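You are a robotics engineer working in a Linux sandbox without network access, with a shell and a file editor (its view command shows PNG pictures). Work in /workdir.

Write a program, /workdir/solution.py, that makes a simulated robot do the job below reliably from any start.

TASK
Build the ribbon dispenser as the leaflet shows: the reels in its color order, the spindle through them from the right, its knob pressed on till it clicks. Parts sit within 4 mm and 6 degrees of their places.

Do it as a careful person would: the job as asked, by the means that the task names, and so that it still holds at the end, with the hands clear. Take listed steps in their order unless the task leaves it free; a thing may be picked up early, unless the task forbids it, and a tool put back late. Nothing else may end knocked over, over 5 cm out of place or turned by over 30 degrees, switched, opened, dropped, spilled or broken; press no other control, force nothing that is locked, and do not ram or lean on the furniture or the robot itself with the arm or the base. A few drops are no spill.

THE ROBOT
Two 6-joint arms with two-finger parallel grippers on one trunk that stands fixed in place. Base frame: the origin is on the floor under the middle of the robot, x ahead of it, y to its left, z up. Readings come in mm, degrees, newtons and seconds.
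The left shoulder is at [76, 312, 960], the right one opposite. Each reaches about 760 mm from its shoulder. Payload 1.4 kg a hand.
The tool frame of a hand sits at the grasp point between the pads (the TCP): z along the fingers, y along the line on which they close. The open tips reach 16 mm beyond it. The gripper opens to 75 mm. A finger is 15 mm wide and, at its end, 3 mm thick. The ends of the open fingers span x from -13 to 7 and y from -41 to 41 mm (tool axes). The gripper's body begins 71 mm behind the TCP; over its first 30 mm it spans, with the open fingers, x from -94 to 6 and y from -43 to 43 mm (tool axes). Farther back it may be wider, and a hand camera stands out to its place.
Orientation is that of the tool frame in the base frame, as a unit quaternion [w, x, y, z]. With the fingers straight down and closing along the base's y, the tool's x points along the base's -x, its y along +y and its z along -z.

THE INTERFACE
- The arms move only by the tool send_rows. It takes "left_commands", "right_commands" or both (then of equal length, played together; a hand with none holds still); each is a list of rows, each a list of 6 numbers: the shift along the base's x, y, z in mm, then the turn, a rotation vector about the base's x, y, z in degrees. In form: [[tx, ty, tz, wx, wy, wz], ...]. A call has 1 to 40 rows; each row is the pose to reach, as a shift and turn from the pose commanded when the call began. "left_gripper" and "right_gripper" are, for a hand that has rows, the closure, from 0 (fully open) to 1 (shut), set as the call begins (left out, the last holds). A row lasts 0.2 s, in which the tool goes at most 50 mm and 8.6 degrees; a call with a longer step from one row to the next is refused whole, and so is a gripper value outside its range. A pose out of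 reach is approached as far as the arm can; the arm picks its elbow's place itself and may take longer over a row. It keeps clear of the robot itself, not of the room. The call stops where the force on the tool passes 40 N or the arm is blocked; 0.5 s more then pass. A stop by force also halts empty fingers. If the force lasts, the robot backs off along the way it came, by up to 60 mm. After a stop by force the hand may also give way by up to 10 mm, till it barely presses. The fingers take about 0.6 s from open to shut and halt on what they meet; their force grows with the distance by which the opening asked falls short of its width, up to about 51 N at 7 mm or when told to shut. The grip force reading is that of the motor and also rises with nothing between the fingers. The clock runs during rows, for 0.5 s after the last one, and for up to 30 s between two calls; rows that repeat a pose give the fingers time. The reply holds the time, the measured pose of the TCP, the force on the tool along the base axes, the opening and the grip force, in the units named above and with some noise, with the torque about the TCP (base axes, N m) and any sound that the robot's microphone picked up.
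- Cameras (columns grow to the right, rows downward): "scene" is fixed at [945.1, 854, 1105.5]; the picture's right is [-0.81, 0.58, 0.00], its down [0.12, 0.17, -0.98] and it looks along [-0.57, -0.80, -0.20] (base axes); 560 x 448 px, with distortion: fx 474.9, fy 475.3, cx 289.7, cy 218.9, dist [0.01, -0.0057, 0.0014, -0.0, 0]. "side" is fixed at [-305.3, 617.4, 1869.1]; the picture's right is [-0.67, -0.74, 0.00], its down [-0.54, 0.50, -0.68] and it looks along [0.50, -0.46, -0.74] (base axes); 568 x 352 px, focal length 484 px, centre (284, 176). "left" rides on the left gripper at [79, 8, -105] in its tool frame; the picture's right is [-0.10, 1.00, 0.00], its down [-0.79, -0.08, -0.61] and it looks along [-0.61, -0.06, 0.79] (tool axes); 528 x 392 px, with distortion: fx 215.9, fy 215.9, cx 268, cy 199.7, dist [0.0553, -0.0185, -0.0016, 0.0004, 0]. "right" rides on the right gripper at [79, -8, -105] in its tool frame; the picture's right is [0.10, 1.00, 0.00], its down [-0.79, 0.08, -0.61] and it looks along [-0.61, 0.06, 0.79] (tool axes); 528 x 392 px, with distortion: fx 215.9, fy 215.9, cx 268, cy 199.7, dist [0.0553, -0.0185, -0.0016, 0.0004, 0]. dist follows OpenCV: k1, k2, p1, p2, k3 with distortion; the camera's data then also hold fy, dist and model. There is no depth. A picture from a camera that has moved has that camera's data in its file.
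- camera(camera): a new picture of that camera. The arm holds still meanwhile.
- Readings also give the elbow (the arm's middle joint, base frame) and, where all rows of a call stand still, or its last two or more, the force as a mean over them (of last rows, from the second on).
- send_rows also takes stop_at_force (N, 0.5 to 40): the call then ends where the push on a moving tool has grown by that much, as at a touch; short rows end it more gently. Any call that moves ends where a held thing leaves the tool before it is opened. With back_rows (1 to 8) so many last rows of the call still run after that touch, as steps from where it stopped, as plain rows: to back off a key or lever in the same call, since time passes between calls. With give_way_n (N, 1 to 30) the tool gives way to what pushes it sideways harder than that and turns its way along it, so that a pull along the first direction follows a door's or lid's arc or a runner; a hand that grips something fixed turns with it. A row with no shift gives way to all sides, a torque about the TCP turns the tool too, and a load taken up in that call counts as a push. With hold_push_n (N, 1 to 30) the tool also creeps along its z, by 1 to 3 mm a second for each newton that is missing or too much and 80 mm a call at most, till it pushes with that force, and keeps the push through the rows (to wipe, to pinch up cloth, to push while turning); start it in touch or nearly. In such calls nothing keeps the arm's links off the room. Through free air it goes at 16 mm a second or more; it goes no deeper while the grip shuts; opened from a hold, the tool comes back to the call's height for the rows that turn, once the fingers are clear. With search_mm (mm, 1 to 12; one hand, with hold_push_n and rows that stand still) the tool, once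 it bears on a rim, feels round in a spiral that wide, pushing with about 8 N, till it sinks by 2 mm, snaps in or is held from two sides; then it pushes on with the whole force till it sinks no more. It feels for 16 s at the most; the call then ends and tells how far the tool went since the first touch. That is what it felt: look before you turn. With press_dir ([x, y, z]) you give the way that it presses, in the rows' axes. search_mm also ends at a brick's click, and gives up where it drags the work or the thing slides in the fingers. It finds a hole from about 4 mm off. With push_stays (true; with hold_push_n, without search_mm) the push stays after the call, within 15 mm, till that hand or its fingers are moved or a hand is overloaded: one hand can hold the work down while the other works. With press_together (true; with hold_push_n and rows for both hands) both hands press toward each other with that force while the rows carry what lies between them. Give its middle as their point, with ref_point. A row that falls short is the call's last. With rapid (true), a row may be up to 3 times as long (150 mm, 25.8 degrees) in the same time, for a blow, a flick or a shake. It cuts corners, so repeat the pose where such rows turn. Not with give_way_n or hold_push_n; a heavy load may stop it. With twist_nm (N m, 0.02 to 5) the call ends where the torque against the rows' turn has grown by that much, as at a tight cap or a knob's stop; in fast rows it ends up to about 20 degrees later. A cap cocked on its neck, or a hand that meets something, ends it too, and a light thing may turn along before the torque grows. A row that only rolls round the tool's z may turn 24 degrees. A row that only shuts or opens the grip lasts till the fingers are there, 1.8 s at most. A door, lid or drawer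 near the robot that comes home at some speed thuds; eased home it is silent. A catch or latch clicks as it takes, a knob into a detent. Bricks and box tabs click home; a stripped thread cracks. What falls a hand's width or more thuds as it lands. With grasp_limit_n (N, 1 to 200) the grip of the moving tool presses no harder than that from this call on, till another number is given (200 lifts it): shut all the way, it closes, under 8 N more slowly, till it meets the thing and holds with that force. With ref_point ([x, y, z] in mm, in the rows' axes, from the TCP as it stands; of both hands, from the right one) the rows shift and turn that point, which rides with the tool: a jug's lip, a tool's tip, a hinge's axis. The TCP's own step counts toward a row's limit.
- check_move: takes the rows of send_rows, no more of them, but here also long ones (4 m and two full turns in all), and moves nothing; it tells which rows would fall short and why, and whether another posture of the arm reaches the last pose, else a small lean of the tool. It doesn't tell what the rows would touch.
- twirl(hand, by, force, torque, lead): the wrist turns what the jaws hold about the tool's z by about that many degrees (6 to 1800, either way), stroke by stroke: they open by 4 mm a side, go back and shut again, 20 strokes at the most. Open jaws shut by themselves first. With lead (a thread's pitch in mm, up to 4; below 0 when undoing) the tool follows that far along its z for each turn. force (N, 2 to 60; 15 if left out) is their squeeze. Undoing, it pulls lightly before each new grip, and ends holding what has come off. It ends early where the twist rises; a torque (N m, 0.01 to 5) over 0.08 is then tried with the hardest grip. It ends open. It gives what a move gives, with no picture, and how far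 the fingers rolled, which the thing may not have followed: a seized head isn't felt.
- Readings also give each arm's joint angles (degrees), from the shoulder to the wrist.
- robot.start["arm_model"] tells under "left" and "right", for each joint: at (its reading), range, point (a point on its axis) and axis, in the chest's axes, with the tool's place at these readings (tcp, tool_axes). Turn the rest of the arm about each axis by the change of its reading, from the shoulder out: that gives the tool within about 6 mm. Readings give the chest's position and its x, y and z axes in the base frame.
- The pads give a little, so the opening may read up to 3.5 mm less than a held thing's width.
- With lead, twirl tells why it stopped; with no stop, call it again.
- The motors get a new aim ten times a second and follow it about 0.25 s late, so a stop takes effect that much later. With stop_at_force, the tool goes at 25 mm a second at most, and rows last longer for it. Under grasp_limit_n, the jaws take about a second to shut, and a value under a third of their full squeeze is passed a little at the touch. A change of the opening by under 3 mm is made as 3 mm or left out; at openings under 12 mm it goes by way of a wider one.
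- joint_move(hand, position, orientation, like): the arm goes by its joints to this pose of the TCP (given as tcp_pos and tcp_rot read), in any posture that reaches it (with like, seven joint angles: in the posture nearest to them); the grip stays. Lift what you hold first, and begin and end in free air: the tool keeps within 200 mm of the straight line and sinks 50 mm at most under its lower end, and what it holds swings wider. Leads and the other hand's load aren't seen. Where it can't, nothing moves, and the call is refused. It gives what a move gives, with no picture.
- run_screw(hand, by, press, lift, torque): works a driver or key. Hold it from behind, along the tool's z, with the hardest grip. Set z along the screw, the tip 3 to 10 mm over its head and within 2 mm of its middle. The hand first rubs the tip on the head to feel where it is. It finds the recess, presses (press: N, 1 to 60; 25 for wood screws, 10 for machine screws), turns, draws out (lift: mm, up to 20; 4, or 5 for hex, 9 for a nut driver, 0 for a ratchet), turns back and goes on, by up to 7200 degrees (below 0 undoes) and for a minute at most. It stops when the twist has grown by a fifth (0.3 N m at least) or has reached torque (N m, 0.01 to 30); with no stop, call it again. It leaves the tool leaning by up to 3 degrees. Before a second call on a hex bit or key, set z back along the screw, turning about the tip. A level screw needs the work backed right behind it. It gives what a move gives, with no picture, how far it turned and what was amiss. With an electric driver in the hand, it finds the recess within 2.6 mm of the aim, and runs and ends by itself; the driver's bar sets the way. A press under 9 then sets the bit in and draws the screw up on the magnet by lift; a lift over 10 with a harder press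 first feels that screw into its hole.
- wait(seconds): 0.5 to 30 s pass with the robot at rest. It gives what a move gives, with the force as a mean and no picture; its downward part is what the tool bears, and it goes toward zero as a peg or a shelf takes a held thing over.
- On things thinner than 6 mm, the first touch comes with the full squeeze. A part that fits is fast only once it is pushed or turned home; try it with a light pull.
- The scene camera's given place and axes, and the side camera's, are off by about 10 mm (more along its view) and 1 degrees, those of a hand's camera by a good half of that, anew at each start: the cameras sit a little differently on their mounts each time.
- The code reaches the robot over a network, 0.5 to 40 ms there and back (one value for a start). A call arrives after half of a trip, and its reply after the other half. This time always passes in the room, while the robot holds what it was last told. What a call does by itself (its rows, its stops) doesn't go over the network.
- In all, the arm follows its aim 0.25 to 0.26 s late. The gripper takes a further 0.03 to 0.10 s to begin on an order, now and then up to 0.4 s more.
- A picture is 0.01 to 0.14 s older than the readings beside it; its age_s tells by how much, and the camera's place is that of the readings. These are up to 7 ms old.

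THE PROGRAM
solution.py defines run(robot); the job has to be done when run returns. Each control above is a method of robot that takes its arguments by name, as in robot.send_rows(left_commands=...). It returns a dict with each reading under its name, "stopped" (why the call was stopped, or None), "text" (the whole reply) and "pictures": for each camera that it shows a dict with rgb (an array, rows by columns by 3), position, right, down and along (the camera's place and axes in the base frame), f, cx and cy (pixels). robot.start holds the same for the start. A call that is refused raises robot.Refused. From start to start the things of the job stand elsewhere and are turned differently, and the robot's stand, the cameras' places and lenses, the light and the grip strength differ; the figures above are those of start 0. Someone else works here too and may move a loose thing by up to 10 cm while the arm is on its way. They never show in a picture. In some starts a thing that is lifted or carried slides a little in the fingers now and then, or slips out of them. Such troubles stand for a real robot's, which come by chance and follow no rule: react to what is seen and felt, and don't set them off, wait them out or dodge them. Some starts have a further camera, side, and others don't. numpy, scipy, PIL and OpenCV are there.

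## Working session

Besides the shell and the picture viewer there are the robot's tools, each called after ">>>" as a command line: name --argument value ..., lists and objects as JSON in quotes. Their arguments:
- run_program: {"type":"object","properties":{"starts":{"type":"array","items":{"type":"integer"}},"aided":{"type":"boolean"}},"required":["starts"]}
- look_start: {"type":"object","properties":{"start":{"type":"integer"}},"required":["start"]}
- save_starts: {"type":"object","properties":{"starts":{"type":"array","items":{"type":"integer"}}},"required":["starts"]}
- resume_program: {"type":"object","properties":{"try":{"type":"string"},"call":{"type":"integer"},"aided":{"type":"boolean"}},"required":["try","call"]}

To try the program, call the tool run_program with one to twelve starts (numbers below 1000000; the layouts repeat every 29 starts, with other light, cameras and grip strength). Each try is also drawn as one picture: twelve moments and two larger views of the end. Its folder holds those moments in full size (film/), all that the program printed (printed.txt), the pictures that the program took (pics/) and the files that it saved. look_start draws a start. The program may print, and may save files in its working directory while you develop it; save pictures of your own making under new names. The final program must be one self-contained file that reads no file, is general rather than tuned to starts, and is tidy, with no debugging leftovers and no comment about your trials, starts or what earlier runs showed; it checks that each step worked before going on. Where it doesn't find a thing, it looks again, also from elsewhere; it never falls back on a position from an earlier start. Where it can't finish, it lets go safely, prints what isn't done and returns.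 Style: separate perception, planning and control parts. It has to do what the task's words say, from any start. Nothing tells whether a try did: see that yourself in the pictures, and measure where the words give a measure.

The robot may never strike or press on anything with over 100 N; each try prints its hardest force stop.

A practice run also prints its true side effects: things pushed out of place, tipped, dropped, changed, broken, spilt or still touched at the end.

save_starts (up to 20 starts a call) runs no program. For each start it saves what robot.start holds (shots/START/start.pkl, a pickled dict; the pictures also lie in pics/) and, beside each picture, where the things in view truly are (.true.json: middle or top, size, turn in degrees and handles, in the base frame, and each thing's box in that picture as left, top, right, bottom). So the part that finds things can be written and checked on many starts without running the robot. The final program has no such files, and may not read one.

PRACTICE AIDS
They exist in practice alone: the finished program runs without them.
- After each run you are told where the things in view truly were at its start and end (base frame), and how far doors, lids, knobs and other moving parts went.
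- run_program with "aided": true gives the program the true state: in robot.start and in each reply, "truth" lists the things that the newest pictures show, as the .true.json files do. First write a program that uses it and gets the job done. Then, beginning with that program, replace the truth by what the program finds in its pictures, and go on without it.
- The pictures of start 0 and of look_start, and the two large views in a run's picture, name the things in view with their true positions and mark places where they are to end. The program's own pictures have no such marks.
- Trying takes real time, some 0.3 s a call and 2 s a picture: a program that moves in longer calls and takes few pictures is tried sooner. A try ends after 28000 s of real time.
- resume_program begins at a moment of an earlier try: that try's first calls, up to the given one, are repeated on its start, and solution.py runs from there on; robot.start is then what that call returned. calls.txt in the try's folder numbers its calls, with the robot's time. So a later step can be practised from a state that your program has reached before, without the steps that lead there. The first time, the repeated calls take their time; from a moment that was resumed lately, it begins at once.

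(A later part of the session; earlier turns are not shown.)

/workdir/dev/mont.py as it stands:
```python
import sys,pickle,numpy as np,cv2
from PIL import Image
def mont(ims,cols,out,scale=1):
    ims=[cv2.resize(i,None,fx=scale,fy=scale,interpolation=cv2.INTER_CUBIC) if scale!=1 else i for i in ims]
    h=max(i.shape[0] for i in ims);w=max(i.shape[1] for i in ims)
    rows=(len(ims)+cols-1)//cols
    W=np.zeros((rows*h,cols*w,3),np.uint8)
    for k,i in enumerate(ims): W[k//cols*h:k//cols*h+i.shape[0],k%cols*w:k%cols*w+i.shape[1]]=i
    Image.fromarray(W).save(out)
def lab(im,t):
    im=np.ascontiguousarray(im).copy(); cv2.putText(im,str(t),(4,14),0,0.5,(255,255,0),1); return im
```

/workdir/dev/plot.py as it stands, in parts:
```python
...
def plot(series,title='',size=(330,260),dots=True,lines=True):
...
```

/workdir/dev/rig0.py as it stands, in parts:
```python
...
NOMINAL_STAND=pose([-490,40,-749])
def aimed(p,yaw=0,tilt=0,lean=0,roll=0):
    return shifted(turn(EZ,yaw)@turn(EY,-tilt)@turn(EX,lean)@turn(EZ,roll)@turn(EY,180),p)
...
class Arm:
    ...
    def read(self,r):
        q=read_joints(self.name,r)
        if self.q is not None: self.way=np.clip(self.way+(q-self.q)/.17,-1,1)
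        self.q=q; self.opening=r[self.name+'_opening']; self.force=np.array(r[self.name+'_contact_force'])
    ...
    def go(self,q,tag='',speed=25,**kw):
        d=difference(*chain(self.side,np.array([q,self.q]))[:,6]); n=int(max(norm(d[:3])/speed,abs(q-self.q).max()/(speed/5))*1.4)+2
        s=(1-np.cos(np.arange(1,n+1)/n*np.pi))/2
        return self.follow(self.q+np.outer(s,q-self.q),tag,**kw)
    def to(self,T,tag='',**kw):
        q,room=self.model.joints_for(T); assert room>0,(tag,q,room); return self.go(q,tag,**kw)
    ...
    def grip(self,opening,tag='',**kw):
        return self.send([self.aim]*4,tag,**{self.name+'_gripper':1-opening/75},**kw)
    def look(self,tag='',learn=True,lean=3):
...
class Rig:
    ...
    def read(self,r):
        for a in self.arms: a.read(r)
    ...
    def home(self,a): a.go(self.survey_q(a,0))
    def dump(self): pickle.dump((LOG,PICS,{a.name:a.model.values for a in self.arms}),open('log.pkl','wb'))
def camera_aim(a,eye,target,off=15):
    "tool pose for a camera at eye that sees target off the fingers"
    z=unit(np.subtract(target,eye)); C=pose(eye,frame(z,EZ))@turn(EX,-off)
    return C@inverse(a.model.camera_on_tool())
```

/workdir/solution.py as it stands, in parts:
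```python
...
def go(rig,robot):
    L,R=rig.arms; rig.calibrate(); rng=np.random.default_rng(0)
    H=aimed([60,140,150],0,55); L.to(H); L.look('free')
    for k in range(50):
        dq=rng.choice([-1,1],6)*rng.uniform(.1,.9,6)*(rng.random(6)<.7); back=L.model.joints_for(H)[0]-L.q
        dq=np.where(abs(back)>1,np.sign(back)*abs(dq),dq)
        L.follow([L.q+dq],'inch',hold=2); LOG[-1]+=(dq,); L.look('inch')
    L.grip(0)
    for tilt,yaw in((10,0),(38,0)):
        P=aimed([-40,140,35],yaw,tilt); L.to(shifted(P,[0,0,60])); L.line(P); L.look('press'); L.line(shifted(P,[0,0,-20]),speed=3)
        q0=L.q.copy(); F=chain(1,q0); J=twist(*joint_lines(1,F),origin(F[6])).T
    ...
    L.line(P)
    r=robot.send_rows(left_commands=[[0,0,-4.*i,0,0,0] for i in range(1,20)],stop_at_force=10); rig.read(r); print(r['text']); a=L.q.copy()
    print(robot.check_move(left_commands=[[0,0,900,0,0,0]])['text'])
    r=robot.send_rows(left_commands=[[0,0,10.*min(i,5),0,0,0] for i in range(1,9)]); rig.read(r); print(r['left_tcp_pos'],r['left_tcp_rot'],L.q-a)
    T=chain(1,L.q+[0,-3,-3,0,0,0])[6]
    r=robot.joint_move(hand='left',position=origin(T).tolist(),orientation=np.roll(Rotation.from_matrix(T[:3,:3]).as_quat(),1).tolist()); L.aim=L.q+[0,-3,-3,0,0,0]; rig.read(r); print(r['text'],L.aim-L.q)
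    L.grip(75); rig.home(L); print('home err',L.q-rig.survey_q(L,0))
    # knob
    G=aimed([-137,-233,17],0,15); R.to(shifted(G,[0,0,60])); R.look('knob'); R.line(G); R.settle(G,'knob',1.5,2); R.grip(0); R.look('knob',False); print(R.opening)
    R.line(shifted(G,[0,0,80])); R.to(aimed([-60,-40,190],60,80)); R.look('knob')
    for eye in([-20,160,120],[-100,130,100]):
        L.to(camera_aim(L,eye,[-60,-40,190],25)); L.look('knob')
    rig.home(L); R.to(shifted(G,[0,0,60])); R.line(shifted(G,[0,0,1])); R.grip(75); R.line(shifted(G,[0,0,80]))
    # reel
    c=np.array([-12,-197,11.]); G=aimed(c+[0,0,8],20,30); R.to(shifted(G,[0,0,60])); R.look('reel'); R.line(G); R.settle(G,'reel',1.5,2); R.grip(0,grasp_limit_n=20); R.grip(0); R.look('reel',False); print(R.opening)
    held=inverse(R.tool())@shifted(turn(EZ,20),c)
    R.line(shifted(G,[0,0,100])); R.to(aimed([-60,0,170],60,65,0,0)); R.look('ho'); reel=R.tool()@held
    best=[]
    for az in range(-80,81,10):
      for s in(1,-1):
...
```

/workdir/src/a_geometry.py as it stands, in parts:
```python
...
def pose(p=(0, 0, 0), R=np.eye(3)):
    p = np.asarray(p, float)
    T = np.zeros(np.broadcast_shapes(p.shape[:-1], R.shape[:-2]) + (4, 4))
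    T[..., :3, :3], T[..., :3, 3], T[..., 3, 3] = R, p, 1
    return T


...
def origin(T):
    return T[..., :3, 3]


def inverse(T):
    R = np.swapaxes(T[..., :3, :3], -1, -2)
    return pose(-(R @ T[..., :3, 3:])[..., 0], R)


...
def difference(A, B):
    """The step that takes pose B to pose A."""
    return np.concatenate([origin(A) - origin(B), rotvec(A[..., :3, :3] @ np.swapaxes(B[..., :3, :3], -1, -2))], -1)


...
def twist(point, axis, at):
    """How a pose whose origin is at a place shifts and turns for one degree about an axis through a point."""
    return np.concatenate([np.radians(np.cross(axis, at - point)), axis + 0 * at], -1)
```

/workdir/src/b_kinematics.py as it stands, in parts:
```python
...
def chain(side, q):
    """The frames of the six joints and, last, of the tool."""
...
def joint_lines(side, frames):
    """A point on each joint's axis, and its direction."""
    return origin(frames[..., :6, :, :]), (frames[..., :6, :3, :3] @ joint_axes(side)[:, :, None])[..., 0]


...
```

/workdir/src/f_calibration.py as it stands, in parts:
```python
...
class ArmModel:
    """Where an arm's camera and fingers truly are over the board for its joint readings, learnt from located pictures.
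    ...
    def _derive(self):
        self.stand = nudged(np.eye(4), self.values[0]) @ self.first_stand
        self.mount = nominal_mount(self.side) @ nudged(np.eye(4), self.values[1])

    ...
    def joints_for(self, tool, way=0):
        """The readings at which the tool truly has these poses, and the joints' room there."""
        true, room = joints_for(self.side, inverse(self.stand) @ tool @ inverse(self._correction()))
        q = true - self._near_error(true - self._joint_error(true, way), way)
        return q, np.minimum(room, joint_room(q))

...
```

```bash
cd /workdir; grep -v "^inch\|^cal" runs/010_start5/printed.txt | head -90; cat > dev/e4.py <<'E'
from rig0 import *
LOG,PICS,V=pickle.load(open('runs/010_start5/log.pkl','rb'))
L=[l for l in LOG if l[0]=='inch']; ims=[]
for j in range(6): ims.append(plot([([l[6][j] for l in L],[l[4][j]-l[3][j] for l in L])],f'moved vs asked q{j+1}',lines=False,size=(300,260)))
M=ArmModel(1,NOMINAL_STAND); M.values=V['left']; M._derive()
P=[p for p in PICS if p['tag'] in('free','inch') and p['located']]
true=np.array([joints_for(1,inverse(M.stand)@p['pose']@inverse(M.mount))[0] for p in P]); q=np.array([p['q'] for p in P]); way=np.array([p['way'] for p in P])
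if len(P)==51:
  for j in range(6): ims.append(plot([([l[6][j] for l in L],np.diff(true[:,j]))],f'true moved vs asked q{j+1}',lines=False,size=(300,260)))
for j in range(6): ims.append(plot([(q[:,j],(true-q)[:,j])],f'true-read vs q{j+1}',size=(300,260)))
for j in range(6): ims.append(plot([(way[:,j],(true-q)[:,j])],f'true-read vs way{j+1}',lines=False,size=(300,260)))
mont(ims,6,'view/a.png')
for l in LOG[-9:]: print(l[0],l[1],l[2][-1]-l[4],l[5]['right_tcp_pos'],l[5]['right_contact_force'],[x for x in l[5]['text'].split('\n') if not x.startswith(('left','right_','chest','t:'))])
E
python dev/e4.py
```

```text
[[ 91.85 -44.48   2.71   0.29  -1.06   0.24]
 [  0.26   5.76  -7.19  -0.66  -0.28  -0.19]
 [ -0.11   0.4   -0.38   2.7   -1.8   -0.27]
 [  0.     0.05   0.12  -0.07   0.43  -0.02]
 [ -0.13  -0.01   0.02  -0.    -0.04  -0.05]]
[[ 89.16  44.92   6.92  -0.13  -1.21  -0.35]
 [  2.5    0.01 -11.61  -0.32   0.18  -0.5 ]
 [ -0.16   0.62  -0.39   1.82  -2.53  -3.34]
 [ -0.     0.05   0.13   0.01   0.33  -0.01]
 [ -0.12  -0.     0.01  -0.03  -0.04  -0.01]]
free left True 658 0.94 [-0.26 -2.12 -1.61  0.39 -0.21  0.3 ] [-10 -10]
press left True 4420 0.78 [-0.85  0.59 -0.38 -0.11 -0.01  0.08] [ 0 -5]
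5 [-0.09  0.59  0.04 -1.15 -0.19 -0.03] [0.0, -0.2, 1.3] [0.04, 0.16, 0.0] [-42.63 140.85  13.4 ]
10 [-0.14  1.26  0.26 -2.03 -0.2  -0.04] [-1.9, -0.8, 4.5] [0.06, 0.16, -0.04] [-42.51 140.81  12.81]
20 [-0.15  2.74  0.54 -3.77 -0.21 -0.09] [-2.1, 0.2, 11.7] [0.07, 0.25, 0.04] [-42.56 140.79  12.  ]
30 [-0.11  4.27  0.78 -5.59 -0.22 -0.06] [-3.7, 1.1, 16.9] [0.1, 0.3, 0.03] [-42.7  140.91  11.31]
40 [-0.17  5.81  0.99 -7.33 -0.22 -0.07] [-6.4, 3.2, 25.9] [0.09, 0.24, 0.08] [-42.54 140.82  10.5 ]
50 [-0.21  7.13  1.05 -9.02 -0.2  -0.03] [-8.7, 3.9, 30.6] [0.08, 0.2, 0.11] [-43.55 141.22   8.11]
30 [-0.14  4.2   0.84 -5.61 -0.18 -0.02] [-3.9, 2.3, 20.0] [0.06, 0.1, 0.09] [-42.6  140.75  11.14]
10 [-0.14  1.25  0.28 -2.02 -0.2  -0.04] [-1.2, 0.3, 7.3] [0.03, 0.03, 0.01] [-42.2  140.66  12.9 ]
0 [-0.15 -0.2  -0.08 -0.22 -0.17 -0.06] [-0.8, -0.8, -0.1] [-0.01, -0.09, -0.02] [-42.07 140.46  13.67]
0 1 [ 1.11  4.2   0.94 -5.66 -0.64  0.19] [-3.8, 5.4, 17.2] [0.03, 0.26, 0.02] [-43.15 138.75  11.37]
0 -1 [-1.04  4.17  0.81 -5.56  1.33  0.31] [-4.5, 0.1, 16.4] [0.14, 0.22, -0.05] [-42.27 141.8   11.11]
1 1 [ 0.39  5.84  1.13 -5.86  1.32  0.31] [-6.0, 4.8, 24.6] [-0.06, 0.19, 0.01] [-42.76 140.54  10.33]
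1 -1 [ 0.45  2.15  1.18 -6.    1.24  0.29] [0.1, 1.2, 12.4] [-0.01, 0.2, 0.0] [-41.89 140.4   12.27]
2 1 [ 0.38  4.23  2.72 -5.46  1.29  0.26] [1.6, 1.1, 21.8] [0.05, 0.36, -0.01] [-42.95 140.6   11.14]
2 -1 [ 0.45  3.76 -0.36 -6.47  1.22  0.29] [-8.2, 6.0, 15.9] [-0.03, 0.14, 0.02] [-41.88 140.41  11.52]
3 1 [ 0.35  3.77  1.59 -2.61  1.25  0.29] [-0.9, 2.3, 15.9] [-0.02, 0.21, -0.04] [-42.9  140.51  11.41]
3 -1 [  0.41   3.77   1.57 -10.34   1.08   0.29] [-1.1, 1.8, 21.2] [0.07, 0.4, 0.06] [-41.79 140.61  11.31]
4 1 [ 0.01  3.78  1.61 -6.5   4.    0.24] [-2.0, 0.2, 19.0] [-0.04, 0.31, -0.04] [-41.64 141.78  11.3 ]
4 -1 [ 0.08  3.85  1.55 -6.33 -3.01  0.4 ] [-0.8, 3.1, 16.5] [0.24, 0.21, 0.01] [-42.52 139.04  11.62]
5 1 [ 0.05  3.83  1.57 -6.59  0.14  2.11] [-0.7, 2.6, 20.2] [-0.02, 0.17, -0.15] [-42.28 140.02  11.47]
5 -1 [ 0.    3.83  1.54 -6.2   1.03 -1.29] [-1.6, 0.3, 17.4] [0.13, 0.28, 0.13] [-42.19 140.51  11.46]
press left False 2713 0.62 [0. 0. 0. 0. 0. 0.] 
5 [ 0.11  1.12  0.21 -1.1   0.11 -0.04] [-0.5, -0.3, 4.2] [0.06, 0.13, 0.04] [-38.9  140.1   14.99]
10 [ 0.05  1.72  0.28 -1.48  0.11 -0.05] [-2.2, 1.8, 7.4] [0.02, 0.12, -0.02] [-37.82 139.44  13.  ]
20 [-0.04  3.18  0.39 -1.4  -0.4  -0.01] [-6.8, 1.4, 18.3] [0.12, 0.31, 0.02] [-32.   136.86  12.01]
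30 [-0.22  4.32  0.37 -0.32 -1.31  0.11] [-10.0, 1.9, 23.0] [0.09, 0.24, 0.02] [-24.37 133.65  11.03]
press STOP stopped in row 3 (left hand): the force on the tool passed its limit at 40 N (the readings are from after the stop); the commanded pose is now the measured one
40 [-0.34  6.7   0.36 -1.17 -1.59  0.26] [0.4, -0.3, 0.4] [0.0, 0.01, -0.02] [-19.68 130.56  13.38]
50 [-0.36  8.63  0.2  -2.14 -1.67  0.23] [-2.2, 0.0, 8.2] [0.06, 0.13, -0.05] [-17.15 128.87  12.27]
30 [-0.23  4.69  0.48 -0.13 -1.62  0.27] [1.7, -2.5, -5.1] [-0.03, -0.08, 0.01] [-22.16 131.89  14.24]
10 [-0.23  4.62  0.36 -0.43 -1.65  0.26] [-1.0, 0.4, -3.7] [-0.08, -0.14, 0.04] [-25.46 133.77  32.92]
0 [-0.22  4.19  0.13 -0.27 -1.62  0.25] [0.0, 0.1, -4.8] [-0.09, -0.12, 0.03] [-28.15 135.26  39.71]
0 1 [ 0.58  7.22  0.6  -2.5  -1.67  0.21] [-0.2, 1.0, 3.3] [0.1, 0.12, 0.0] [-24.81 126.1   24.73]
0 -1 [-0.12  7.23  0.39 -2.12 -1.61  0.31] [-0.2, -0.2, 3.1] [0.06, 0.05, 0.04] [-16.85 142.74  24.82]
1 1 [ 0.44  7.69  0.45 -2.14 -1.6   0.24] [0.7, 1.4, 3.7] [0.02, 0.02, 0.02] [-23.57 138.85  16.01]
1 -1 [ 0.49  4.15  0.48 -2.23 -1.69  0.25] [1.9, -1.0, -4.8] [0.04, 0.02, 0.0] [-22.29 138.34  18.74]
2 1 [ 0.37  6.03  1.32 -2.   -1.61  0.15] [2.4, -1.2, 0.0] [0.06, 0.11, -0.04] [-29.65 142.24  13.65]
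2 -1 [ 0.02  5.98  0.09 -1.94 -1.7   0.23] [-2.1, 2.7, 2.3] [0.04, 0.06, -0.02] [-12.83 129.16  25.1 ]
3 1 [-0.    6.03  1.23 -0.41 -1.61  0.16] [1.2, -1.2, 0.2] [-0.06, -0.09, -0.04] [-25.99 137.15  16.79]
3 -1 [ 0.08  6.    1.09 -2.82 -1.67  0.33] [1.3, -1.6, 1.6] [0.07, 0.08, 0.07] [ -9.83 127.01  27.44]
4 1 [-0.03  6.06  1.09 -0.25 -0.88  0.17] [3.1, -0.4, -1.3] [-0.12, -0.08, -0.05] [-10.41 137.79  26.76]
4 -1 [-0.01  6.07  1.04 -0.82 -2.52  0.23] [1.3, -1.5, -1.4] [0.03, -0.14, 0.0] [-19.84 122.48  21.75]
5 1 [-0.05  6.05  1.06 -1.06 -1.    0.84] [2.1, -0.6, -0.9] [-0.05, -0.02, -0.1] [-17.42 126.7   22.62]
5 -1 [ 0.12  6.05  0.99 -1.01 -0.99 -0.38] [0.9, -0.9, -0.6] [-0.05, -0.05, 0.04] [-17.71 132.1   22.22]
t: 236.7
left_tcp_pos: [397.9, 128.5, 775.7]
left_tcp_rot: [0.4, -0.026, 0.916, -0.033]
left_contact_force: [-1.2, 0.2, 0.7]
left_torque: [-0.03, 0.02, 0.0]
left_opening: 0.0
left_finger_force: 0.1
left_joint angles: [33.3, 24.6, 0.0, 142.4, -30.1, 111.7, 27.9]
left_elbow: [169.2, 229.0, 1200.0]
right_tcp_pos: [341.1, -280.1, 1002.5]
right_tcp_rot: [0.136, 0.001, 0.991, 0.002]
right_contact_force: [0.2, -0.7, 0.3]
right_torque: [-0.02, 0.0, 0.02]
right_opening: 75.1
right_finger_force: 0.0
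right_joint angles: [4.0, -2.5, 0.0, 101.3, 65.7, 90.9, 3.9]
right_elbow: [68.0, -299.0, 1224.1]
left joints allow a turn about the tool's z of: [150.0, -90.0]
chest position: [0.0, 0.1, 960.2]
chest axes: [[1.0, 0.0, 0.0001], [0.0, 1.0, 0.0], [-0.0001, 0.0, 1.0]]
stops so far: 1, the hardest at 40 N
stopped in row 19 (left hand): the force on the tool changed by as much as was asked; the commanded pose now lies on the row's line, as far along as the tool got
left hand would fall short: row 1 (row 1: joint 4 at its end (1 is at the shoulder); short by 456.0 mm and 0.0 degrees; no clear posture reaches the last pose from here)
[390.4, 134.2, 813.3] [0.388, -0.022, 0.921, -0.025] [ -0.12 -10.16  -0.88  12.8   -0.09  -0.14]
t: 239.6
left_tcp_pos: [404.6, 125.6, 833.1]
left_tcp_rot: [0.411, -0.028, 0.911, -0.04]
left_contact_force: [1.5, 0.0, -3.1]
left_torque: [0.05, 0.11, 0.01]
left_opening: 0.0
left_finger_force: 0.2
left_joint angles: [33.2, 12.9, 0.0, 139.6, -17.3, 111.6, 27.7]
left_elbow: [126.1, 256.9, 1217.0]
right_tcp_pos: [341.1, -280.1, 1002.5]
 left [ 0.04 -1.38 -1.02 -0.04 -0.03  0.09] [341.1, -280.1, 1002.5] [0.4, -0.2, 0.4] ['stops so far: 1, the hardest at 40 N']
 left [-0.15  0.31 -0.51  0.55 -0.04  0.07] [341.0, -280.1, 1002.4] [1.0, -0.6, 0.4] ['stops so far: 1, the hardest at 40 N']
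 right [ 0.18  0.17 -0.18 -0.48  0.03  0.49] [277.2, -325.6, 828.6] [-0.8, -0.1, 0.1] ["right joints allow a turn about the tool's z of: [120.0, -120.0]", 'stops so far: 1, the hardest at 40 N']
 right [ 0.12  5.27  1.07 -7.64  0.03 -0.13] [273.7, -325.2, 787.4] [0.2, 0.0, 3.4] ["right hand out of reach, approached as far as the arm can: row 6 (row 6: the arm would meet the robot's body; short by 5.0 mm and 0.0 degrees)", "right joints allow a turn about the tool's z of: [100.0, -110.0]", 'stops so far: 1, the hardest at 40 N']
knob_inch right [ 0.09  5.3   0.97 -7.39  0.05 -0.21] [273.6, -325.2, 786.9] [0.2, 0.2, 3.4] ["right hand out of reach, approached as far as the arm can: row 1 (row 1: the arm would meet the robot's body; short by 12.0 mm and 2.0 degrees)", "right joints allow a turn about the tool's z of: [100.0, -110.0]", 'stops so far: 1, the hardest at 40 N']
knob_inch right [ 0.05  5.2   0.98 -7.38  0.02 -0.19] [273.5, -325.2, 786.8] [1.0, -0.4, 2.4] ["right hand out of reach, approached as far as the arm can: row 1 (row 1: the arm would meet the robot's body; short by 12.0 mm and 2.0 degrees)", "right joints allow a turn about the tool's z of: [100.0, -110.0]", 'stops so far: 1, the hardest at 40 N']
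 right [ 0.05  5.11  0.95 -7.29  0.02 -0.19] [273.3, -325.2, 786.5] [0.1, 0.4, 2.8] ["right joints allow a turn about the tool's z of: [120.0, -120.0]", 'stops so far: 1, the hardest at 40 N']
 right [-0.1   2.61  1.52 -5.17 -0.01 -0.29] [273.2, -324.6, 863.3] [-0.9, -0.2, 0.2] ["right joints allow a turn about the tool's z of: [130.0, -120.0]", 'stops so far: 1, the hardest at 40 N']
 right [ -1.04   6.49   1.25 -11.6   -1.26   0.69] [343.1, -126.5, 953.3] [2.8, 0.1, -2.2] ["right joints allow a turn about the tool's z of: [130.0, -110.0]", 'stops so far: 1, the hardest at 40 N']
```

View /workdir/view/a.png

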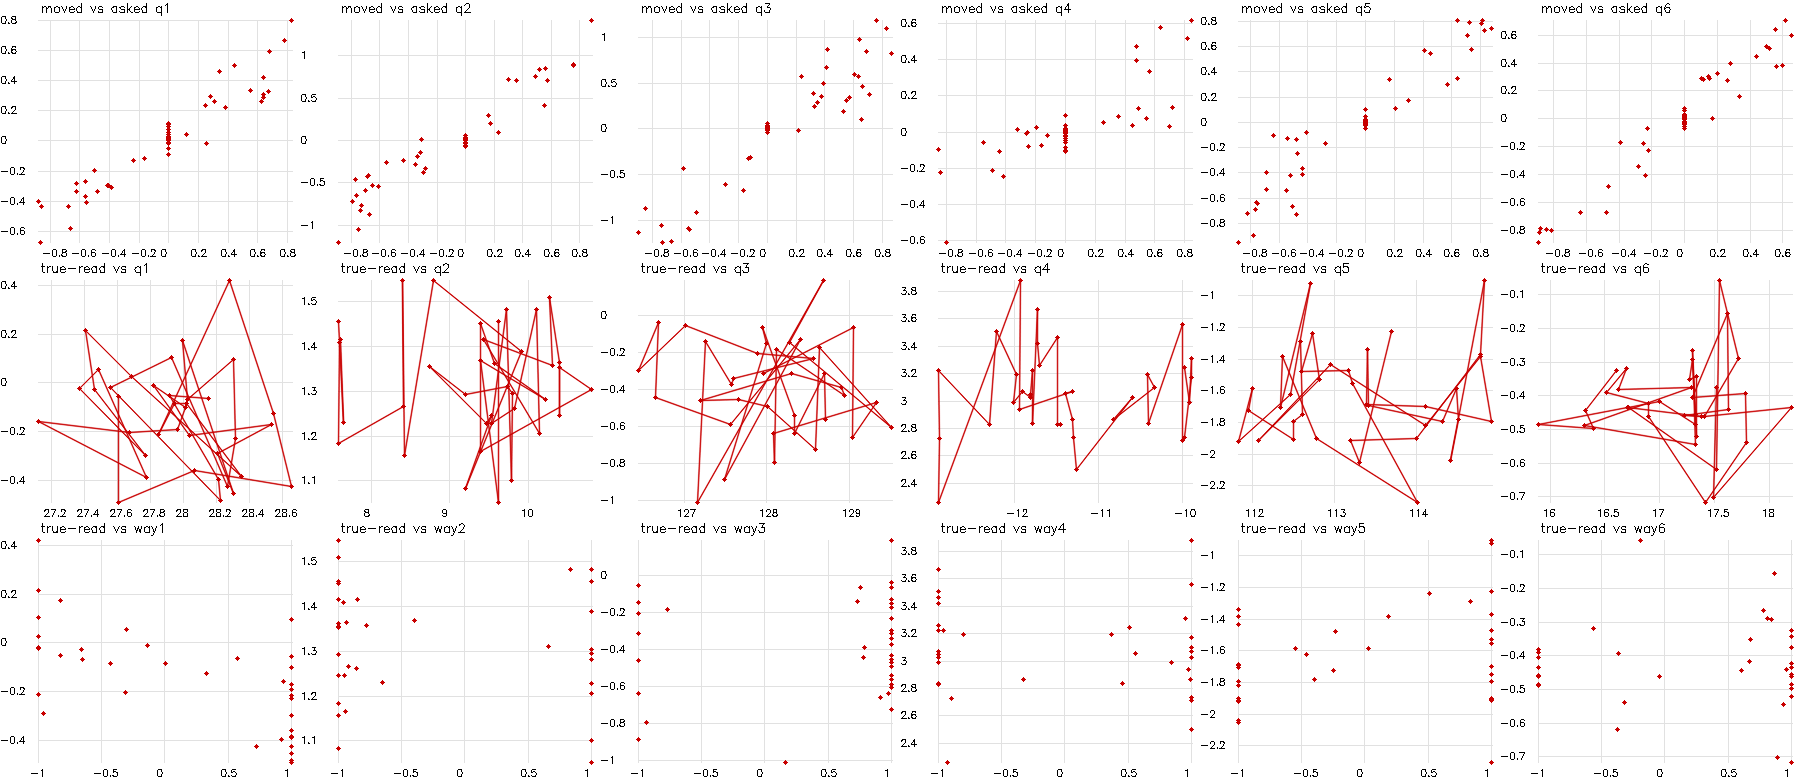

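```bash
cd /workdir; python - <<'E'
s=open('solution.py').read()
a=s.index("    H=aimed([60,140,150]"); b=s.index("    # knob")
s=s[:a]+'''    import re
    PR=[]
    def probe(a,via,T):
        T0=chain(a.side,a.aim)[6]
        t=robot.check_move(**{a.name+'_commands':[difference(v,T0).tolist() for v in via+[T]]})['text']
        PR.append((a.name,via[-1],T,t,L.aim.copy(),R.aim.copy(),L.opening,R.opening)); print(origin(via[-1]),origin(T),t[:230])
    for y in(-60,-200,-325,-480):
        for z in(770,810,850,900):
            for yaw,tilt,roll in((0,10,0),(0,35,0),(0,10,80)):
                probe(R,[aimed([400,y,z],yaw,tilt,0,roll)],aimed([120,y,z],yaw,tilt,0,roll))
    for x in(200,230,260): 
        for roll in(0,40,-40): probe(R,[aimed([x,-325,1000],0,10,0,roll)],aimed([x,-325,760],0,10,0,roll))
    for g in(75,20):
      R.grip(g); L.grip(g)
      for yaw,tilt,roll in((60,50,0),(0,30,0)):
        R.go(joints_for(-1,aimed([380,0,930],yaw,tilt,0,roll))[0])
        for yaw,tilt,roll in((-60,50,0),(-60,50,80),(0,30,0),(-40,20,0)):
            for d in([0,0,0],[0,0,40],[-40,0,0]):
                probe(L,[aimed(np.add([380,250,930],d),yaw,tilt,0,roll)],aimed(np.add([380,-30,930],d),yaw,tilt,0,roll))
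    pickle.dump(PR,open('probe.pkl','wb')); L.grip(75); R.grip(75); rig.home(R)
'''+s[b:]
s=s.replace("G=aimed([-137,-233,17],0,15)","G=aimed([-137,-233,17],70,5)")
s=s.replace("R.to(aimed([-60,-40,190],60,80)); R.look('knob')","R.to(aimed([-60,-60,150],70,75)); R.look('knob')")
s=s.replace("for eye in([-20,160,120],[-100,130,100]):\n        L.to(camera_aim(L,eye,[-60,-40,190],25)); L.look('knob')","for yaw,tilt,p in((-70,45,[-30,30,175]),(-80,40,[-50,20,185])):\n        L.to(aimed(p,yaw,tilt)); L.look('knob')")
open('solution.py','w').write(s)
E
python -c "
import solution
from rig0 import *
R=ArmModel(-1,pose([-415,-10,-749]));L=ArmModel(1,pose([-415,-10,-749]))
print(R.joints_for(aimed([-137,-233,17],70,5)),R.joints_for(aimed([-60,-60,150],70,75)),L.joints_for(aimed([-30,30,175],-70,45)),L.joints_for(aimed([-50,20,185],-80,40)),R.joints_for(aimed([-60,0,170],60,65)),sep='\n')
LOG,PICS,V=pickle.load(open('runs/010_start5/log.pkl','rb'))
X=[];Y=[]
for l in [l for l in LOG if l[0]=='press'][:21]:
    F=chain(1,l[4]); J=twist(*joint_lines(1,F),origin(F[6])); r=l[5]; X.append(l[2][-1]-l[4]); Y.append(-J@np.r_[np.array(r['left_contact_force'])*.0573,r['left_torque']])
X=np.array(X);Y=np.array(Y)
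for j in range(6): c=np.polyfit(X[:,j],Y[:,j],1); print(j,c,(Y[:,j]-np.polyval(c,X[:,j])).std())
"
```

```text
(array([ 24.63,  16.93, 140.5 ,  19.06,  86.44, -45.26]), np.float64(34.503265390354414))
(array([ 24.22,   8.45, 151.7 , -49.13,  46.19, -14.89]), np.float64(23.30316056069495))
(array([ 31.17,   9.57, 114.91,  17.6 ,  63.68, -29.64]), np.float64(44.45686004528529))
(array([ 34.1 ,  11.37, 107.39,  30.96,  62.51, -38.32]), np.float64(40.69318688517624))
(array([ 40.51,   4.51, 138.97, -27.17,  72.4 ,  -8.51]), np.float64(36.026411370729704))
0 [0.96 0.09] 0.2641142353489154
1 [1.14 0.42] 0.8762342610556159
2 [ 1.61 -0.08] 0.3700868884303663
3 [ 0.15 -0.07] 0.6059370967632256
4 [0.08 0.02] 0.1733862530842639
5 [0.11 0.05] 0.0629067571533815
```

>>> run_program --starts '[5]' --aided true

```text
start 5: the program ran to its end; ended at 207 s after 205 calls; force stops 0; side effects: none; picture: runs/011_start5/film.png
truly, at the start (base frame, mm): dispenser base middle [455.0, 10.0, 771.0], turned -90.0 degrees; end post middle [505.0, 210.0, 799.0], turned -90.0 degrees; end post middle [505.0, 290.0, 799.0], turned -90.0 degrees; ribbon reel middle [403.0, -187.0, 760.0], turned 33.0 degrees; ribbon reel middle [341.0, 388.0, 760.0], turned -65.0 degrees; ribbon reel middle [398.0, -378.0, 760.0], turned 34.0 degrees; ribbon reel middle [299.0, 225.0, 760.0], turned 7.0 degrees; ribbon reel middle [410.0, 260.0, 760.0], turned -122.0 degrees; reel spindle middle [309.0, 5.0, 765.0], turned -180.0 degrees; top rail middle [586.0, -310.0, 758.0], turned -172.0 degrees; spindle knob middle [278.0, -223.0, 759.0], turned -18.0 degrees; ribbon dispenser board middle [415.0, 10.0, 752.0], turned -90.0 degrees
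truly, at the end (base frame, mm): dispenser base middle [455.0, 10.0, 771.0], turned -90.0 degrees; end post middle [505.0, 210.0, 799.0], turned -90.0 degrees; end post middle [505.0, 290.0, 799.0], turned -90.0 degrees; ribbon reel middle [403.0, -187.0, 760.0], turned 33.0 degrees; ribbon reel middle [341.0, 388.0, 760.0], turned -65.0 degrees; ribbon reel middle [398.0, -378.0, 760.0], turned 34.0 degrees; ribbon reel middle [299.0, 225.0, 760.0], turned 7.0 degrees; ribbon reel middle [410.0, 260.0, 760.0], turned -122.0 degrees; reel spindle middle [309.0, 5.0, 765.0], turned -180.0 degrees; top rail middle [586.0, -310.0, 758.0], turned -172.0 degrees; spindle knob middle [278.0, -223.0, 759.0], turned -18.0 degrees; ribbon dispenser board middle [415.0, 10.0, 752.0], turned -90.0 degrees; ribbon dispenser leaflet middle [735.0, 37.0, 873.0], turned -97.0 degrees
  -0.03  0.04 -0.01] [0 2]
knob left True 1429 0.86 [ 0.3   0.52 -0.41  0.01 -0.05  0.05] [0 2]
reel right True 4340 0.92 [ 0.03 -0.06  0.13  0.03  0.11 -0.03] [0 0]
reel right True 4186 0.76 [-0.1   0.23  0.33 -0.1  -0.06 -0.08] [ 0 -2]
   err [ 2.98 -0.65  1.9   0.12 -0.98  0.09]
reel right True 4182 0.76 [ 0.08 -0.04  0.01 -0.01  0.03  0.02] [ 0 -2]
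   err [ 1.17 -0.41  1.03  0.22 -0.27 -0.17]
reel right True 4121 0.71 [ 0.04 -0.01  0.01 -0.02  0.04  0.1 ] [0 0]
0.0
ho right True 938 0.95 [ 0.11  0.06  0.3  -0.09  0.18  0.02] [  0 -12]
[(31, 10, -1, np.float64(31.5128090751397), np.float64(14.453564606558025)), (31, 20, -1, np.float64(32.85607640000415), np.float64(13.135594666929201)), (31, 30, -1, np.float64(36.38263997216801), np.float64(9.487019072857368)), (np.float64(27.393822141416052), 0, -1, np.float64(11.393822141416052), np.float64(9.79373264700631))]
ho left True 2037 0.81 [ 0.25 -0.97 -1.44 -0.08 -0.53  0.01] [0 0]
ho right True 881 0.95 [ 0.09  0.18 -0.09  0.03 -0.04  0.04] [  0 -12]
ho left True 1924 0.82 [-0.04 -0.51  1.34  0.18  0.1   0.01] [0 3]
   err [-0.39 -0.75  1.5  -0.34 -0.36  0.12]
ho left True 1923 0.81 [-0.18  0.01 -0.19  0.    0.13 -0.01] [0 3]
   err [-0.85 -0.31  1.34 -0.18 -0.36 -0.  ]
t: 198.6
left_tcp_pos: [362.1, 26.2, 928.8]
left_tcp_rot: [-0.031, 0.202, 0.863, -0.463]
left_contact_force: [0.3, -0.3, -0.6]
left_torque: [0.01, 0.04, 0.01]
left_opening: 44.8
left_finger_force: 0.1
left_joint angles: [22.7, 33.2, 0.0, 88.6, 50.2, 35.1, 0.4]
left_elbow: [212.0, 237.1, 1181.1]
right_tcp_pos: [353.1, -87.5, 927.1]
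right_tcp_rot: [0.474, -0.391, 0.741, 0.271]
right_contact_force: [-0.3, 0.1, -0.3]
right_torque: [-0.07, 0.08, 0.0]
right_opening: 0.0
right_finger_force: 0.2
right_joint angles: [23.9, -9.7, 0.0, 150.2, -22.5, 59.6, -13.1]
right_elbow: [37.9, -310.0, 1220.0]
left joints allow a turn about the tool's z of: [120.0, -120.0]
chest position: [0.0, 0.1, 960.2]
chest axes: [[1.0, 0.0, 0.0], [0.0, 1.0, 0.0], [0.0, 0.0, 1.0]]
ho left True 2095 0.83 [ 0.04 -0.32 -0.11  0.1  -0.03  0.05] [0 3]
   err [-1.86  0.2  -0.16 -0.15 -0.28 -0.27]
ho left True 1984 0.80 [-0.15  0.25 -0.16 -0.11 -0.03 -0.01] [0 3]
   err [-0.02 -0.87  0.9  -0.06 -0.28 -0.11]
ho right True 791 0.89 [ 0.37 -0.03  0.53 -0.09  0.05  0.02] [  0 -12]
ho left True 2195 0.84 [ 0.02 -0.03  0.13  0.01  0.03 -0.02] [0 3]
ho left True 2175 0.81 [ 0.01  0.09  0.2  -0.01  0.04 -0.  ] [0 3]
ho right True 551 0.91 [-0.09  1.01  1.38 -0.29  0.12 -0.09] [  0 -12]
0.0
```

```bash
cd /workdir; cat > dev/e1.py <<'E'
from lib import *
LOG,PICS,V=pickle.load(open('runs/011_start5/log.pkl','rb'))
sel=[i for i,p in enumerate(PICS) if p['tag'] in('knob','reel','ho')][:16]
mont([lab(PICS[i]['data']['rgb'][::-1,::-1],f"{i} {PICS[i]['tag']} {PICS[i]['name']} {PICS[i]['opening']}") for i in sel],4,'view/a.png')
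for l in LOG[-32:]: print(l[0],l[1],len(l[2]),l[5]['right_tcp_pos'],l[5]['right_opening'],l[5]['right_finger_force'],[x for x in l[5]['text'].split('\n') if not x.startswith(('left','right_','chest','t:','right joints'))])
E
python dev/e1.py; grep -n "^\[ *[0-9]*\. " runs/011_start5/printed.txt | sed 's/hand would fall short//; s/(row 2: the arm would meet//; s/no clear posture.*//' | cut -c1-150
```

```text
 right 21 [341.7, -278.6, 1000.6] 75.1 0.1 []
 right 24 [273.5, -325.2, 826.4] 75.1 0.1 []
 right 11 [271.1, -325.7, 767.9] 74.7 0.1 []
knob_inch right 4 [275.5, -326.1, 769.0] 75.1 0.0 []
 right 4 [275.6, -325.9, 769.0] 0.0 44.5 []
 right 13 [281.2, -325.1, 851.9] 0.0 44.7 []
 right 25 [351.7, -149.6, 898.8] 0.0 44.7 []
 left 19 [351.8, -149.3, 899.1] 0.0 44.1 []
 left 8 [351.9, -149.2, 899.2] 0.0 44.5 []
 left 23 [352.2, -149.1, 899.4] 0.0 44.6 []
 right 23 [279.3, -325.4, 829.7] 0.0 44.2 []
 right 11 [271.6, -325.4, 768.1] 0.0 44.5 []
 right 4 [271.8, -325.4, 768.2] 75.1 0.0 []
 right 14 [281.4, -325.3, 852.7] 75.1 0.1 []
 right 19 [403.2, -286.5, 832.1] 75.1 0.0 []
 right 11 [399.9, -286.6, 770.0] 75.1 0.0 []
reel_inch right 4 [401.7, -286.8, 770.9] 75.1 0.0 []
reel_inch right 4 [401.9, -286.4, 771.1] 75.1 0.0 []
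 right 4 [402.6, -287.0, 771.6] 0.0 0.1 []
 right 4 [402.8, -287.1, 771.7] 0.0 0.1 []
 right 16 [407.6, -286.6, 875.0] 0.0 0.0 []
 right 17 [352.9, -87.4, 927.0] 0.0 0.1 []
 left 4 [353.1, -87.7, 926.9] 0.0 0.1 []
 left 20 [353.1, -87.6, 927.0] 0.0 0.0 []
 left 9 [353.1, -87.6, 927.0] 0.0 0.1 []
ho_inch left 4 [353.1, -87.6, 927.0] 0.0 0.0 []
ho_inch left 4 [353.1, -87.6, 927.0] 0.0 0.0 []
 left 9 [353.1, -87.5, 927.1] 0.0 0.2 []
ho_inch left 4 [353.1, -87.5, 927.1] 0.0 0.1 []
 left 4 [353.2, -87.5, 927.1] 0.0 0.0 []
 right 4 [353.2, -87.4, 927.2] 74.7 0.0 []
 right 12 [324.4, -142.8, 960.8] 74.7 0.0 []
29:[400. -60. 770.] [120. -60. 770.] right : row 2  the robot's body; short by 150.0 mm and 0.0 degrees; 
30:[400. -60. 770.] [120. -60. 770.] right : row 2  the robot's body; short by 198.0 mm and 0.0 degrees; 
31:[400. -60. 770.] [120. -60. 770.] right : row 2  the robot's body; short by 116.0 mm and 0.0 degrees; 
32:[400. -60. 810.] [120. -60. 810.] right : row 2  the robot's body; short by 60.0 mm and 0.0 degrees; 
33:[400. -60. 810.] [120. -60. 810.] right : row 2  the robot's body; short by 198.0 mm and 0.0 degrees; 
34:[400. -60. 810.] [120. -60. 810.] right : row 2  the robot's body; short by 115.0 mm and 0.0 degrees; 
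35:[400. -60. 850.] [120. -60. 850.] right : row 2  the robot's body; short by 53.0 mm and 0.0 degrees; 
36:[400. -60. 850.] [120. -60. 850.] right : row 2  the robot's body; short by 59.0 mm and 0.0 degrees; 
37:[400. -60. 850.] [120. -60. 850.] right : row 2  the robot's body; short by 93.0 mm and 0.0 degrees; 
38:[400. -60. 900.] [120. -60. 900.] every row is in reach
39:[400. -60. 900.] [120. -60. 900.] every row is in reach
40:[400. -60. 900.] [120. -60. 900.] every row is in reach
41:[ 400. -200.  770.] [ 120. -200.  770.] right : row 2  the robot's body; short by 150.0 mm and 0.0 degrees; 
42:[ 400. -200.  770.] [ 120. -200.  770.] right : row 2  the robot's body; short by 198.0 mm and 0.0 degrees; 
43:[ 400. -200.  770.] [ 120. -200.  770.] right : row 2  the robot's body; short by 116.0 mm and 0.0 degrees; 
44:[ 400. -200.  810.] [ 120. -200.  810.] right : row 2  the robot's body; short by 60.0 mm and 0.0 degrees; 
45:[ 400. -200.  810.] [ 120. -200.  810.] right : row 2  the robot's body; short by 199.0 mm and 0.0 degrees; 
46:[ 400. -200.  810.] [ 120. -200.  810.] right : row 2  the robot's body; short by 115.0 mm and 0.0 degrees; 
47:[ 400. -200.  850.] [ 120. -200.  850.] right : row 2  the robot's body; short by 53.0 mm and 0.0 degrees; 
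48:[ 400. -200.  850.] [ 120. -200.  850.] right : row 2  the robot's body; short by 112.0 mm and 0.0 degrees; 
49:[ 400. -200.  850.] [ 120. -200.  850.] right : row 2  the robot's body; short by 93.0 mm and 0.0 degrees; 
50:[ 400. -200.  900.] [ 120. -200.  900.] right : row 2  the robot's body; short by 12.0 mm and 0.0 degrees; 
51:[ 400. -200.  900.] [ 120. -200.  900.] right : row 2  the robot's body; short by 34.0 mm and 0.0 degrees; 
52:[ 400. -200.  900.] [ 120. -200.  900.] right : row 2  the robot's body; short by 27.0 mm and 0.0 degrees; 
53:[ 400. -325.  770.] [ 120. -325.  770.] right : row 2  the robot's body; short by 150.0 mm and 0.0 degrees; 
54:[ 400. -325.  770.] [ 120. -325.  770.] right : row 2  the robot's body; short by 199.0 mm and 0.0 degrees; 
55:[ 400. -325.  770.] [ 120. -325.  770.] right : row 2  the robot's body; short by 116.0 mm and 0.0 degrees; 
56:[ 400. -325.  810.] [ 120. -325.  810.] right : row 2  the robot's body; short by 102.0 mm and 0.0 degrees; 
57:[ 400. -325.  810.] [ 120. -325.  810.] right : row 2  the robot's body; short by 199.0 mm and 0.0 degrees; 
58:[ 400. -325.  810.] [ 120. -325.  810.] right : row 2  the robot's body; short by 115.0 mm and 0.0 degrees; 
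59:[ 400. -325.  850.] [ 120. -325.  850.] right : row 2  the robot's body; short by 122.0 mm and 0.0 degrees; 
60:[ 400. -325.  850.] [ 120. -325.  850.] right : row 2  the robot's body; short by 135.0 mm and 0.0 degrees; 
61:[ 400. -325.  850.] [ 120. -325.  850.] right : row 2  the robot's body; short by 93.0 mm and 0.0 degrees; 
62:[ 400. -325.  900.] [ 120. -325.  900.] right : row 2  the robot's body; short by 110.0 mm and 0.0 degrees; 
63:[ 400. -325.  900.] [ 120. -325.  900.] right : row 2  the robot's body; short by 155.0 mm and 0.0 degrees; 
64:[ 400. -325.  900.] [ 120. -325.  900.] right : row 2  the robot's body; short by 79.0 mm and 0.0 degrees; 
65:[ 400. -480.  770.] [ 120. -480.  770.] right : row 2  the robot's body; short by 61.0 mm and 0.0 degrees; 
66:[ 400. -480.  770.] [ 120. -480.  770.] right : row 2  the robot's body; short by 85.0 mm and 0.0 degrees; 
67:[ 400. -480.  770.] [ 120. -480.  770.] right : row 2 (row 2: joint 6 at its end (1 is at the shoulder); short by 129.0 mm and 0.0 degrees; 
68:[ 400. -480.  810.] [ 120. -480.  810.] right : row 2  the robot's body; short by 60.0 mm and 0.0 degrees; 
69:[ 400. -480.  810.] [ 120. -480.  810.] right : row 2  the robot's body; short by 85.0 mm and 0.0 degrees; 
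70:[ 400. -480.  810.] [ 120. -480.  810.] right : row 2 (row 2: joint 6 at its end (1 is at the shoulder); short by 129.0 mm and 0.0 degrees; 
71:[ 400. -480.  850.] [ 120. -480.  850.] every row is in reach
72:[ 400. -480.  850.] [ 120. -480.  850.] every row is in reach
73:[ 400. -480.  850.] [ 120. -480.  850.] right : row 2 (row 2: joint 6 at its end (1 is at the shoulder); short by 129.0 mm and 0.0 degrees; 
74:[ 400. -480.  900.] [ 120. -480.  900.] every row is in reach
75:[ 400. -480.  900.] [ 120. -480.  900.] every row is in reach
76:[ 400. -480.  900.] [ 120. -480.  900.] right : row 2 (row 2: joint 6 at its end (1 is at the shoulder); short by 129.0 mm and 0.0 degrees; 
77:[ 200. -325. 1000.] [ 200. -325.  760.] right : row 2  the robot's body; short by 175.0 mm and 0.0 degrees; 
78:[ 200. -325. 1000.] [ 200. -325.  760.] right : row 2  the robot's body; short by 91.0 mm and 0.0 degrees; 
79:[ 200. -325. 1000.] [ 200. -325.  760.] right : row 2  the robot's body; short by 153.0 mm and 0.0 degrees; 
80:[ 230. -325. 1000.] [ 230. -325.  760.] right : row 2  the robot's body; short by 136.0 mm and 0.0 degrees; 
81:[ 230. -325. 1000.] [ 230. -325.  760.] right : row 2  the robot's body; short by 9.0 mm and 0.0 degrees; 
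82:[ 230. -325. 1000.] [ 230. -325.  760.] right : row 2  the robot's body; short by 9.0 mm and 0.0 degrees; 
83:[ 260. -325. 1000.] [ 260. -325.  760.] right : row 2  the robot's body; short by 12.0 mm and 0.0 degrees; 
84:[ 260. -325. 1000.] [ 260. -325.  760.] every row is in reach
85:[ 260. -325. 1000.] [ 260. -325.  760.] right : row 2  the robot's body; short by 6.0 mm and 0.0 degrees; 
86:[380. 250. 930.] [380. -30. 930.] left : row 2  the other arm; short by 18.0 mm and 0.0 degrees; 
87:[380. 250. 970.] [380. -30. 970.] left : row 2  the other arm; short by 31.0 mm and 0.0 degrees; 
88:[340. 250. 930.] [340. -30. 930.] every row is in reach
89:[380. 250. 930.] [380. -30. 930.] every row is in reach
90:[380. 250. 970.] [380. -30. 970.] every row is in reach
91:[340. 250. 930.] [340. -30. 930.] every row is in reach
92:[380. 250. 930.] [380. -30. 930.] left : row 2  the other arm; short by 89.0 mm and 0.0 degrees; 
93:[380. 250. 970.] [380. -30. 970.] left : row 2  the other arm; short by 69.0 mm and 0.0 degrees; 
94:[340. 250. 930.] [340. -30. 930.] left : row 2  the other arm; short by 78.0 mm and 0.0 degrees; 
95:[380. 250. 930.] [380. -30. 930.] left : row 2  the other arm; short by 53.0 mm and 0.0 degrees; 
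96:[380. 250. 970.] [380. -30. 970.] left : row 2  the other arm; short by 36.0 mm and 0.0 degrees; 
97:[340. 250. 930.] [340. -30. 930.] left : row 2  the other arm; short by 81.0 mm and 0.0 degrees; 
98:[380. 250. 930.] [380. -30. 930.] left : row 2  the other arm; short by 89.0 mm and 0.0 degrees; 
99:[380. 250. 970.] [380. -30. 970.] left : row 2  the other arm; short by 111.0 mm and 0.0 degrees; 
100:[340. 250. 930.] [340. -30. 930.] left : row 2  the other arm; short by 67.0 mm and 0.0 degrees; 
101:[380. 250. 930.] [380. -30. 930.] left : row 2  the other arm; short by 37.0 mm and 0.0 degrees; 
102:[380. 250. 970.] [380. -30. 970.] left : row 2  the other arm; short by 34.0 mm and 0.0 degrees; 
103:[340. 250. 930.] [340. -30. 930.] left : row 2  the other arm; short by 30.0 mm and 0.0 degrees; 
104:[380. 250. 930.] [380. -30. 930.] left : row 2  the other arm; short by 176.0 mm and 0.0 degrees; 
105:[380. 250. 970.] [380. -30. 970.] left : row 2  the other arm; short by 166.0 mm and 0.0 degrees; 
106:[340. 250. 930.] [340. -30. 930.] left : row 2  the other arm; short by 175.0 mm and 0.0 degrees; 
107:[380. 250. 930.] [380. -30. 930.] left : row 2  the other arm; short by 146.0 mm and 0.0 degrees; 
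108:[380. 250. 970.] [380. -30. 970.] left : row 2  the other arm; short by 142.0 mm and 0.0 degrees; 
109:[340. 250. 930.] [340. -30. 930.] left : row 2  the other arm; short by 168.0 mm and 0.0 degrees; 
110:[380. 250. 930.] [380. -30. 930.] every row is in reach
111:[380. 250. 970.] [380. -30. 970.] left : row 2  the other arm; short by 14.0 mm and 0.0 degrees; 
112:[340. 250. 930.] [340. -30. 930.] every row is in reach
113:[380. 250. 930.] [380. -30. 930.] every row is in reach
114:[380. 250. 970.] [380. -30. 970.] every row is in reach
115:[340. 250. 930.] [340. -30. 930.] every row is in reach
116:[380. 250. 930.] [380. -30. 930.] left : row 2  the other arm; short by 89.0 mm and 0.0 degrees; 
117:[380. 250. 970.] [380. -30. 970.] left : row 2  the other arm; short by 69.0 mm and 0.0 degrees; 
118:[340. 250. 930.] [340. -30. 930.] left : row 2  the other arm; short by 78.0 mm and 0.0 degrees; 
119:[380. 250. 930.] [380. -30. 930.] left : row 2  the other arm; short by 53.0 mm and 0.0 degrees; 
120:[380. 250. 970.] [380. -30. 970.] left : row 2  the other arm; short by 36.0 mm and 0.0 degrees; 
121:[340. 250. 930.] [340. -30. 930.] left : row 2  the other arm; short by 83.0 mm and 0.0 degrees; 
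122:[380. 250. 930.] [380. -30. 930.] left : row 2  the other arm; short by 89.0 mm and 0.0 degrees; 
123:[380. 250. 970.] [380. -30. 970.] left : row 2  the other arm; short by 99.0 mm and 0.0 degrees; 
124:[340. 250. 930.] [340. -30. 930.] left : row 2  the other arm; short by 66.0 mm and 0.0 degrees; 
125:[380. 250. 930.] [380. -30. 930.] left : row 2  the other arm; short by 37.0 mm and 0.0 degrees; 
126:[380. 250. 970.] [380. -30. 970.] left : row 2  the other arm; short by 34.0 mm and 0.0 degrees; 
127:[340. 250. 930.] [340. -30. 930.] left : row 2  the other arm; short by 29.0 mm and 0.0 degrees; 
128:[380. 250. 930.] [380. -30. 930.] left : row 2  the other arm; short by 176.0 mm and 0.0 degrees; 
129:[380. 250. 970.] [380. -30. 970.] left : row 2  the other arm; short by 166.0 mm and 0.0 degrees; 
130:[340. 250. 930.] [340. -30. 930.] left : row 2  the other arm; short by 173.0 mm and 0.0 degrees; 
131:[380. 250. 930.] [380. -30. 930.] left : row 2  the other arm; short by 146.0 mm and 0.0 degrees; 
132:[380. 250. 970.] [380. -30. 970.] left : row 2  the other arm; short by 142.0 mm and 0.0 degrees; 
133:[340. 250. 930.] [340. -30. 930.] left : row 2  the other arm; short by 168.0 mm and 0.0 degrees; 
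```

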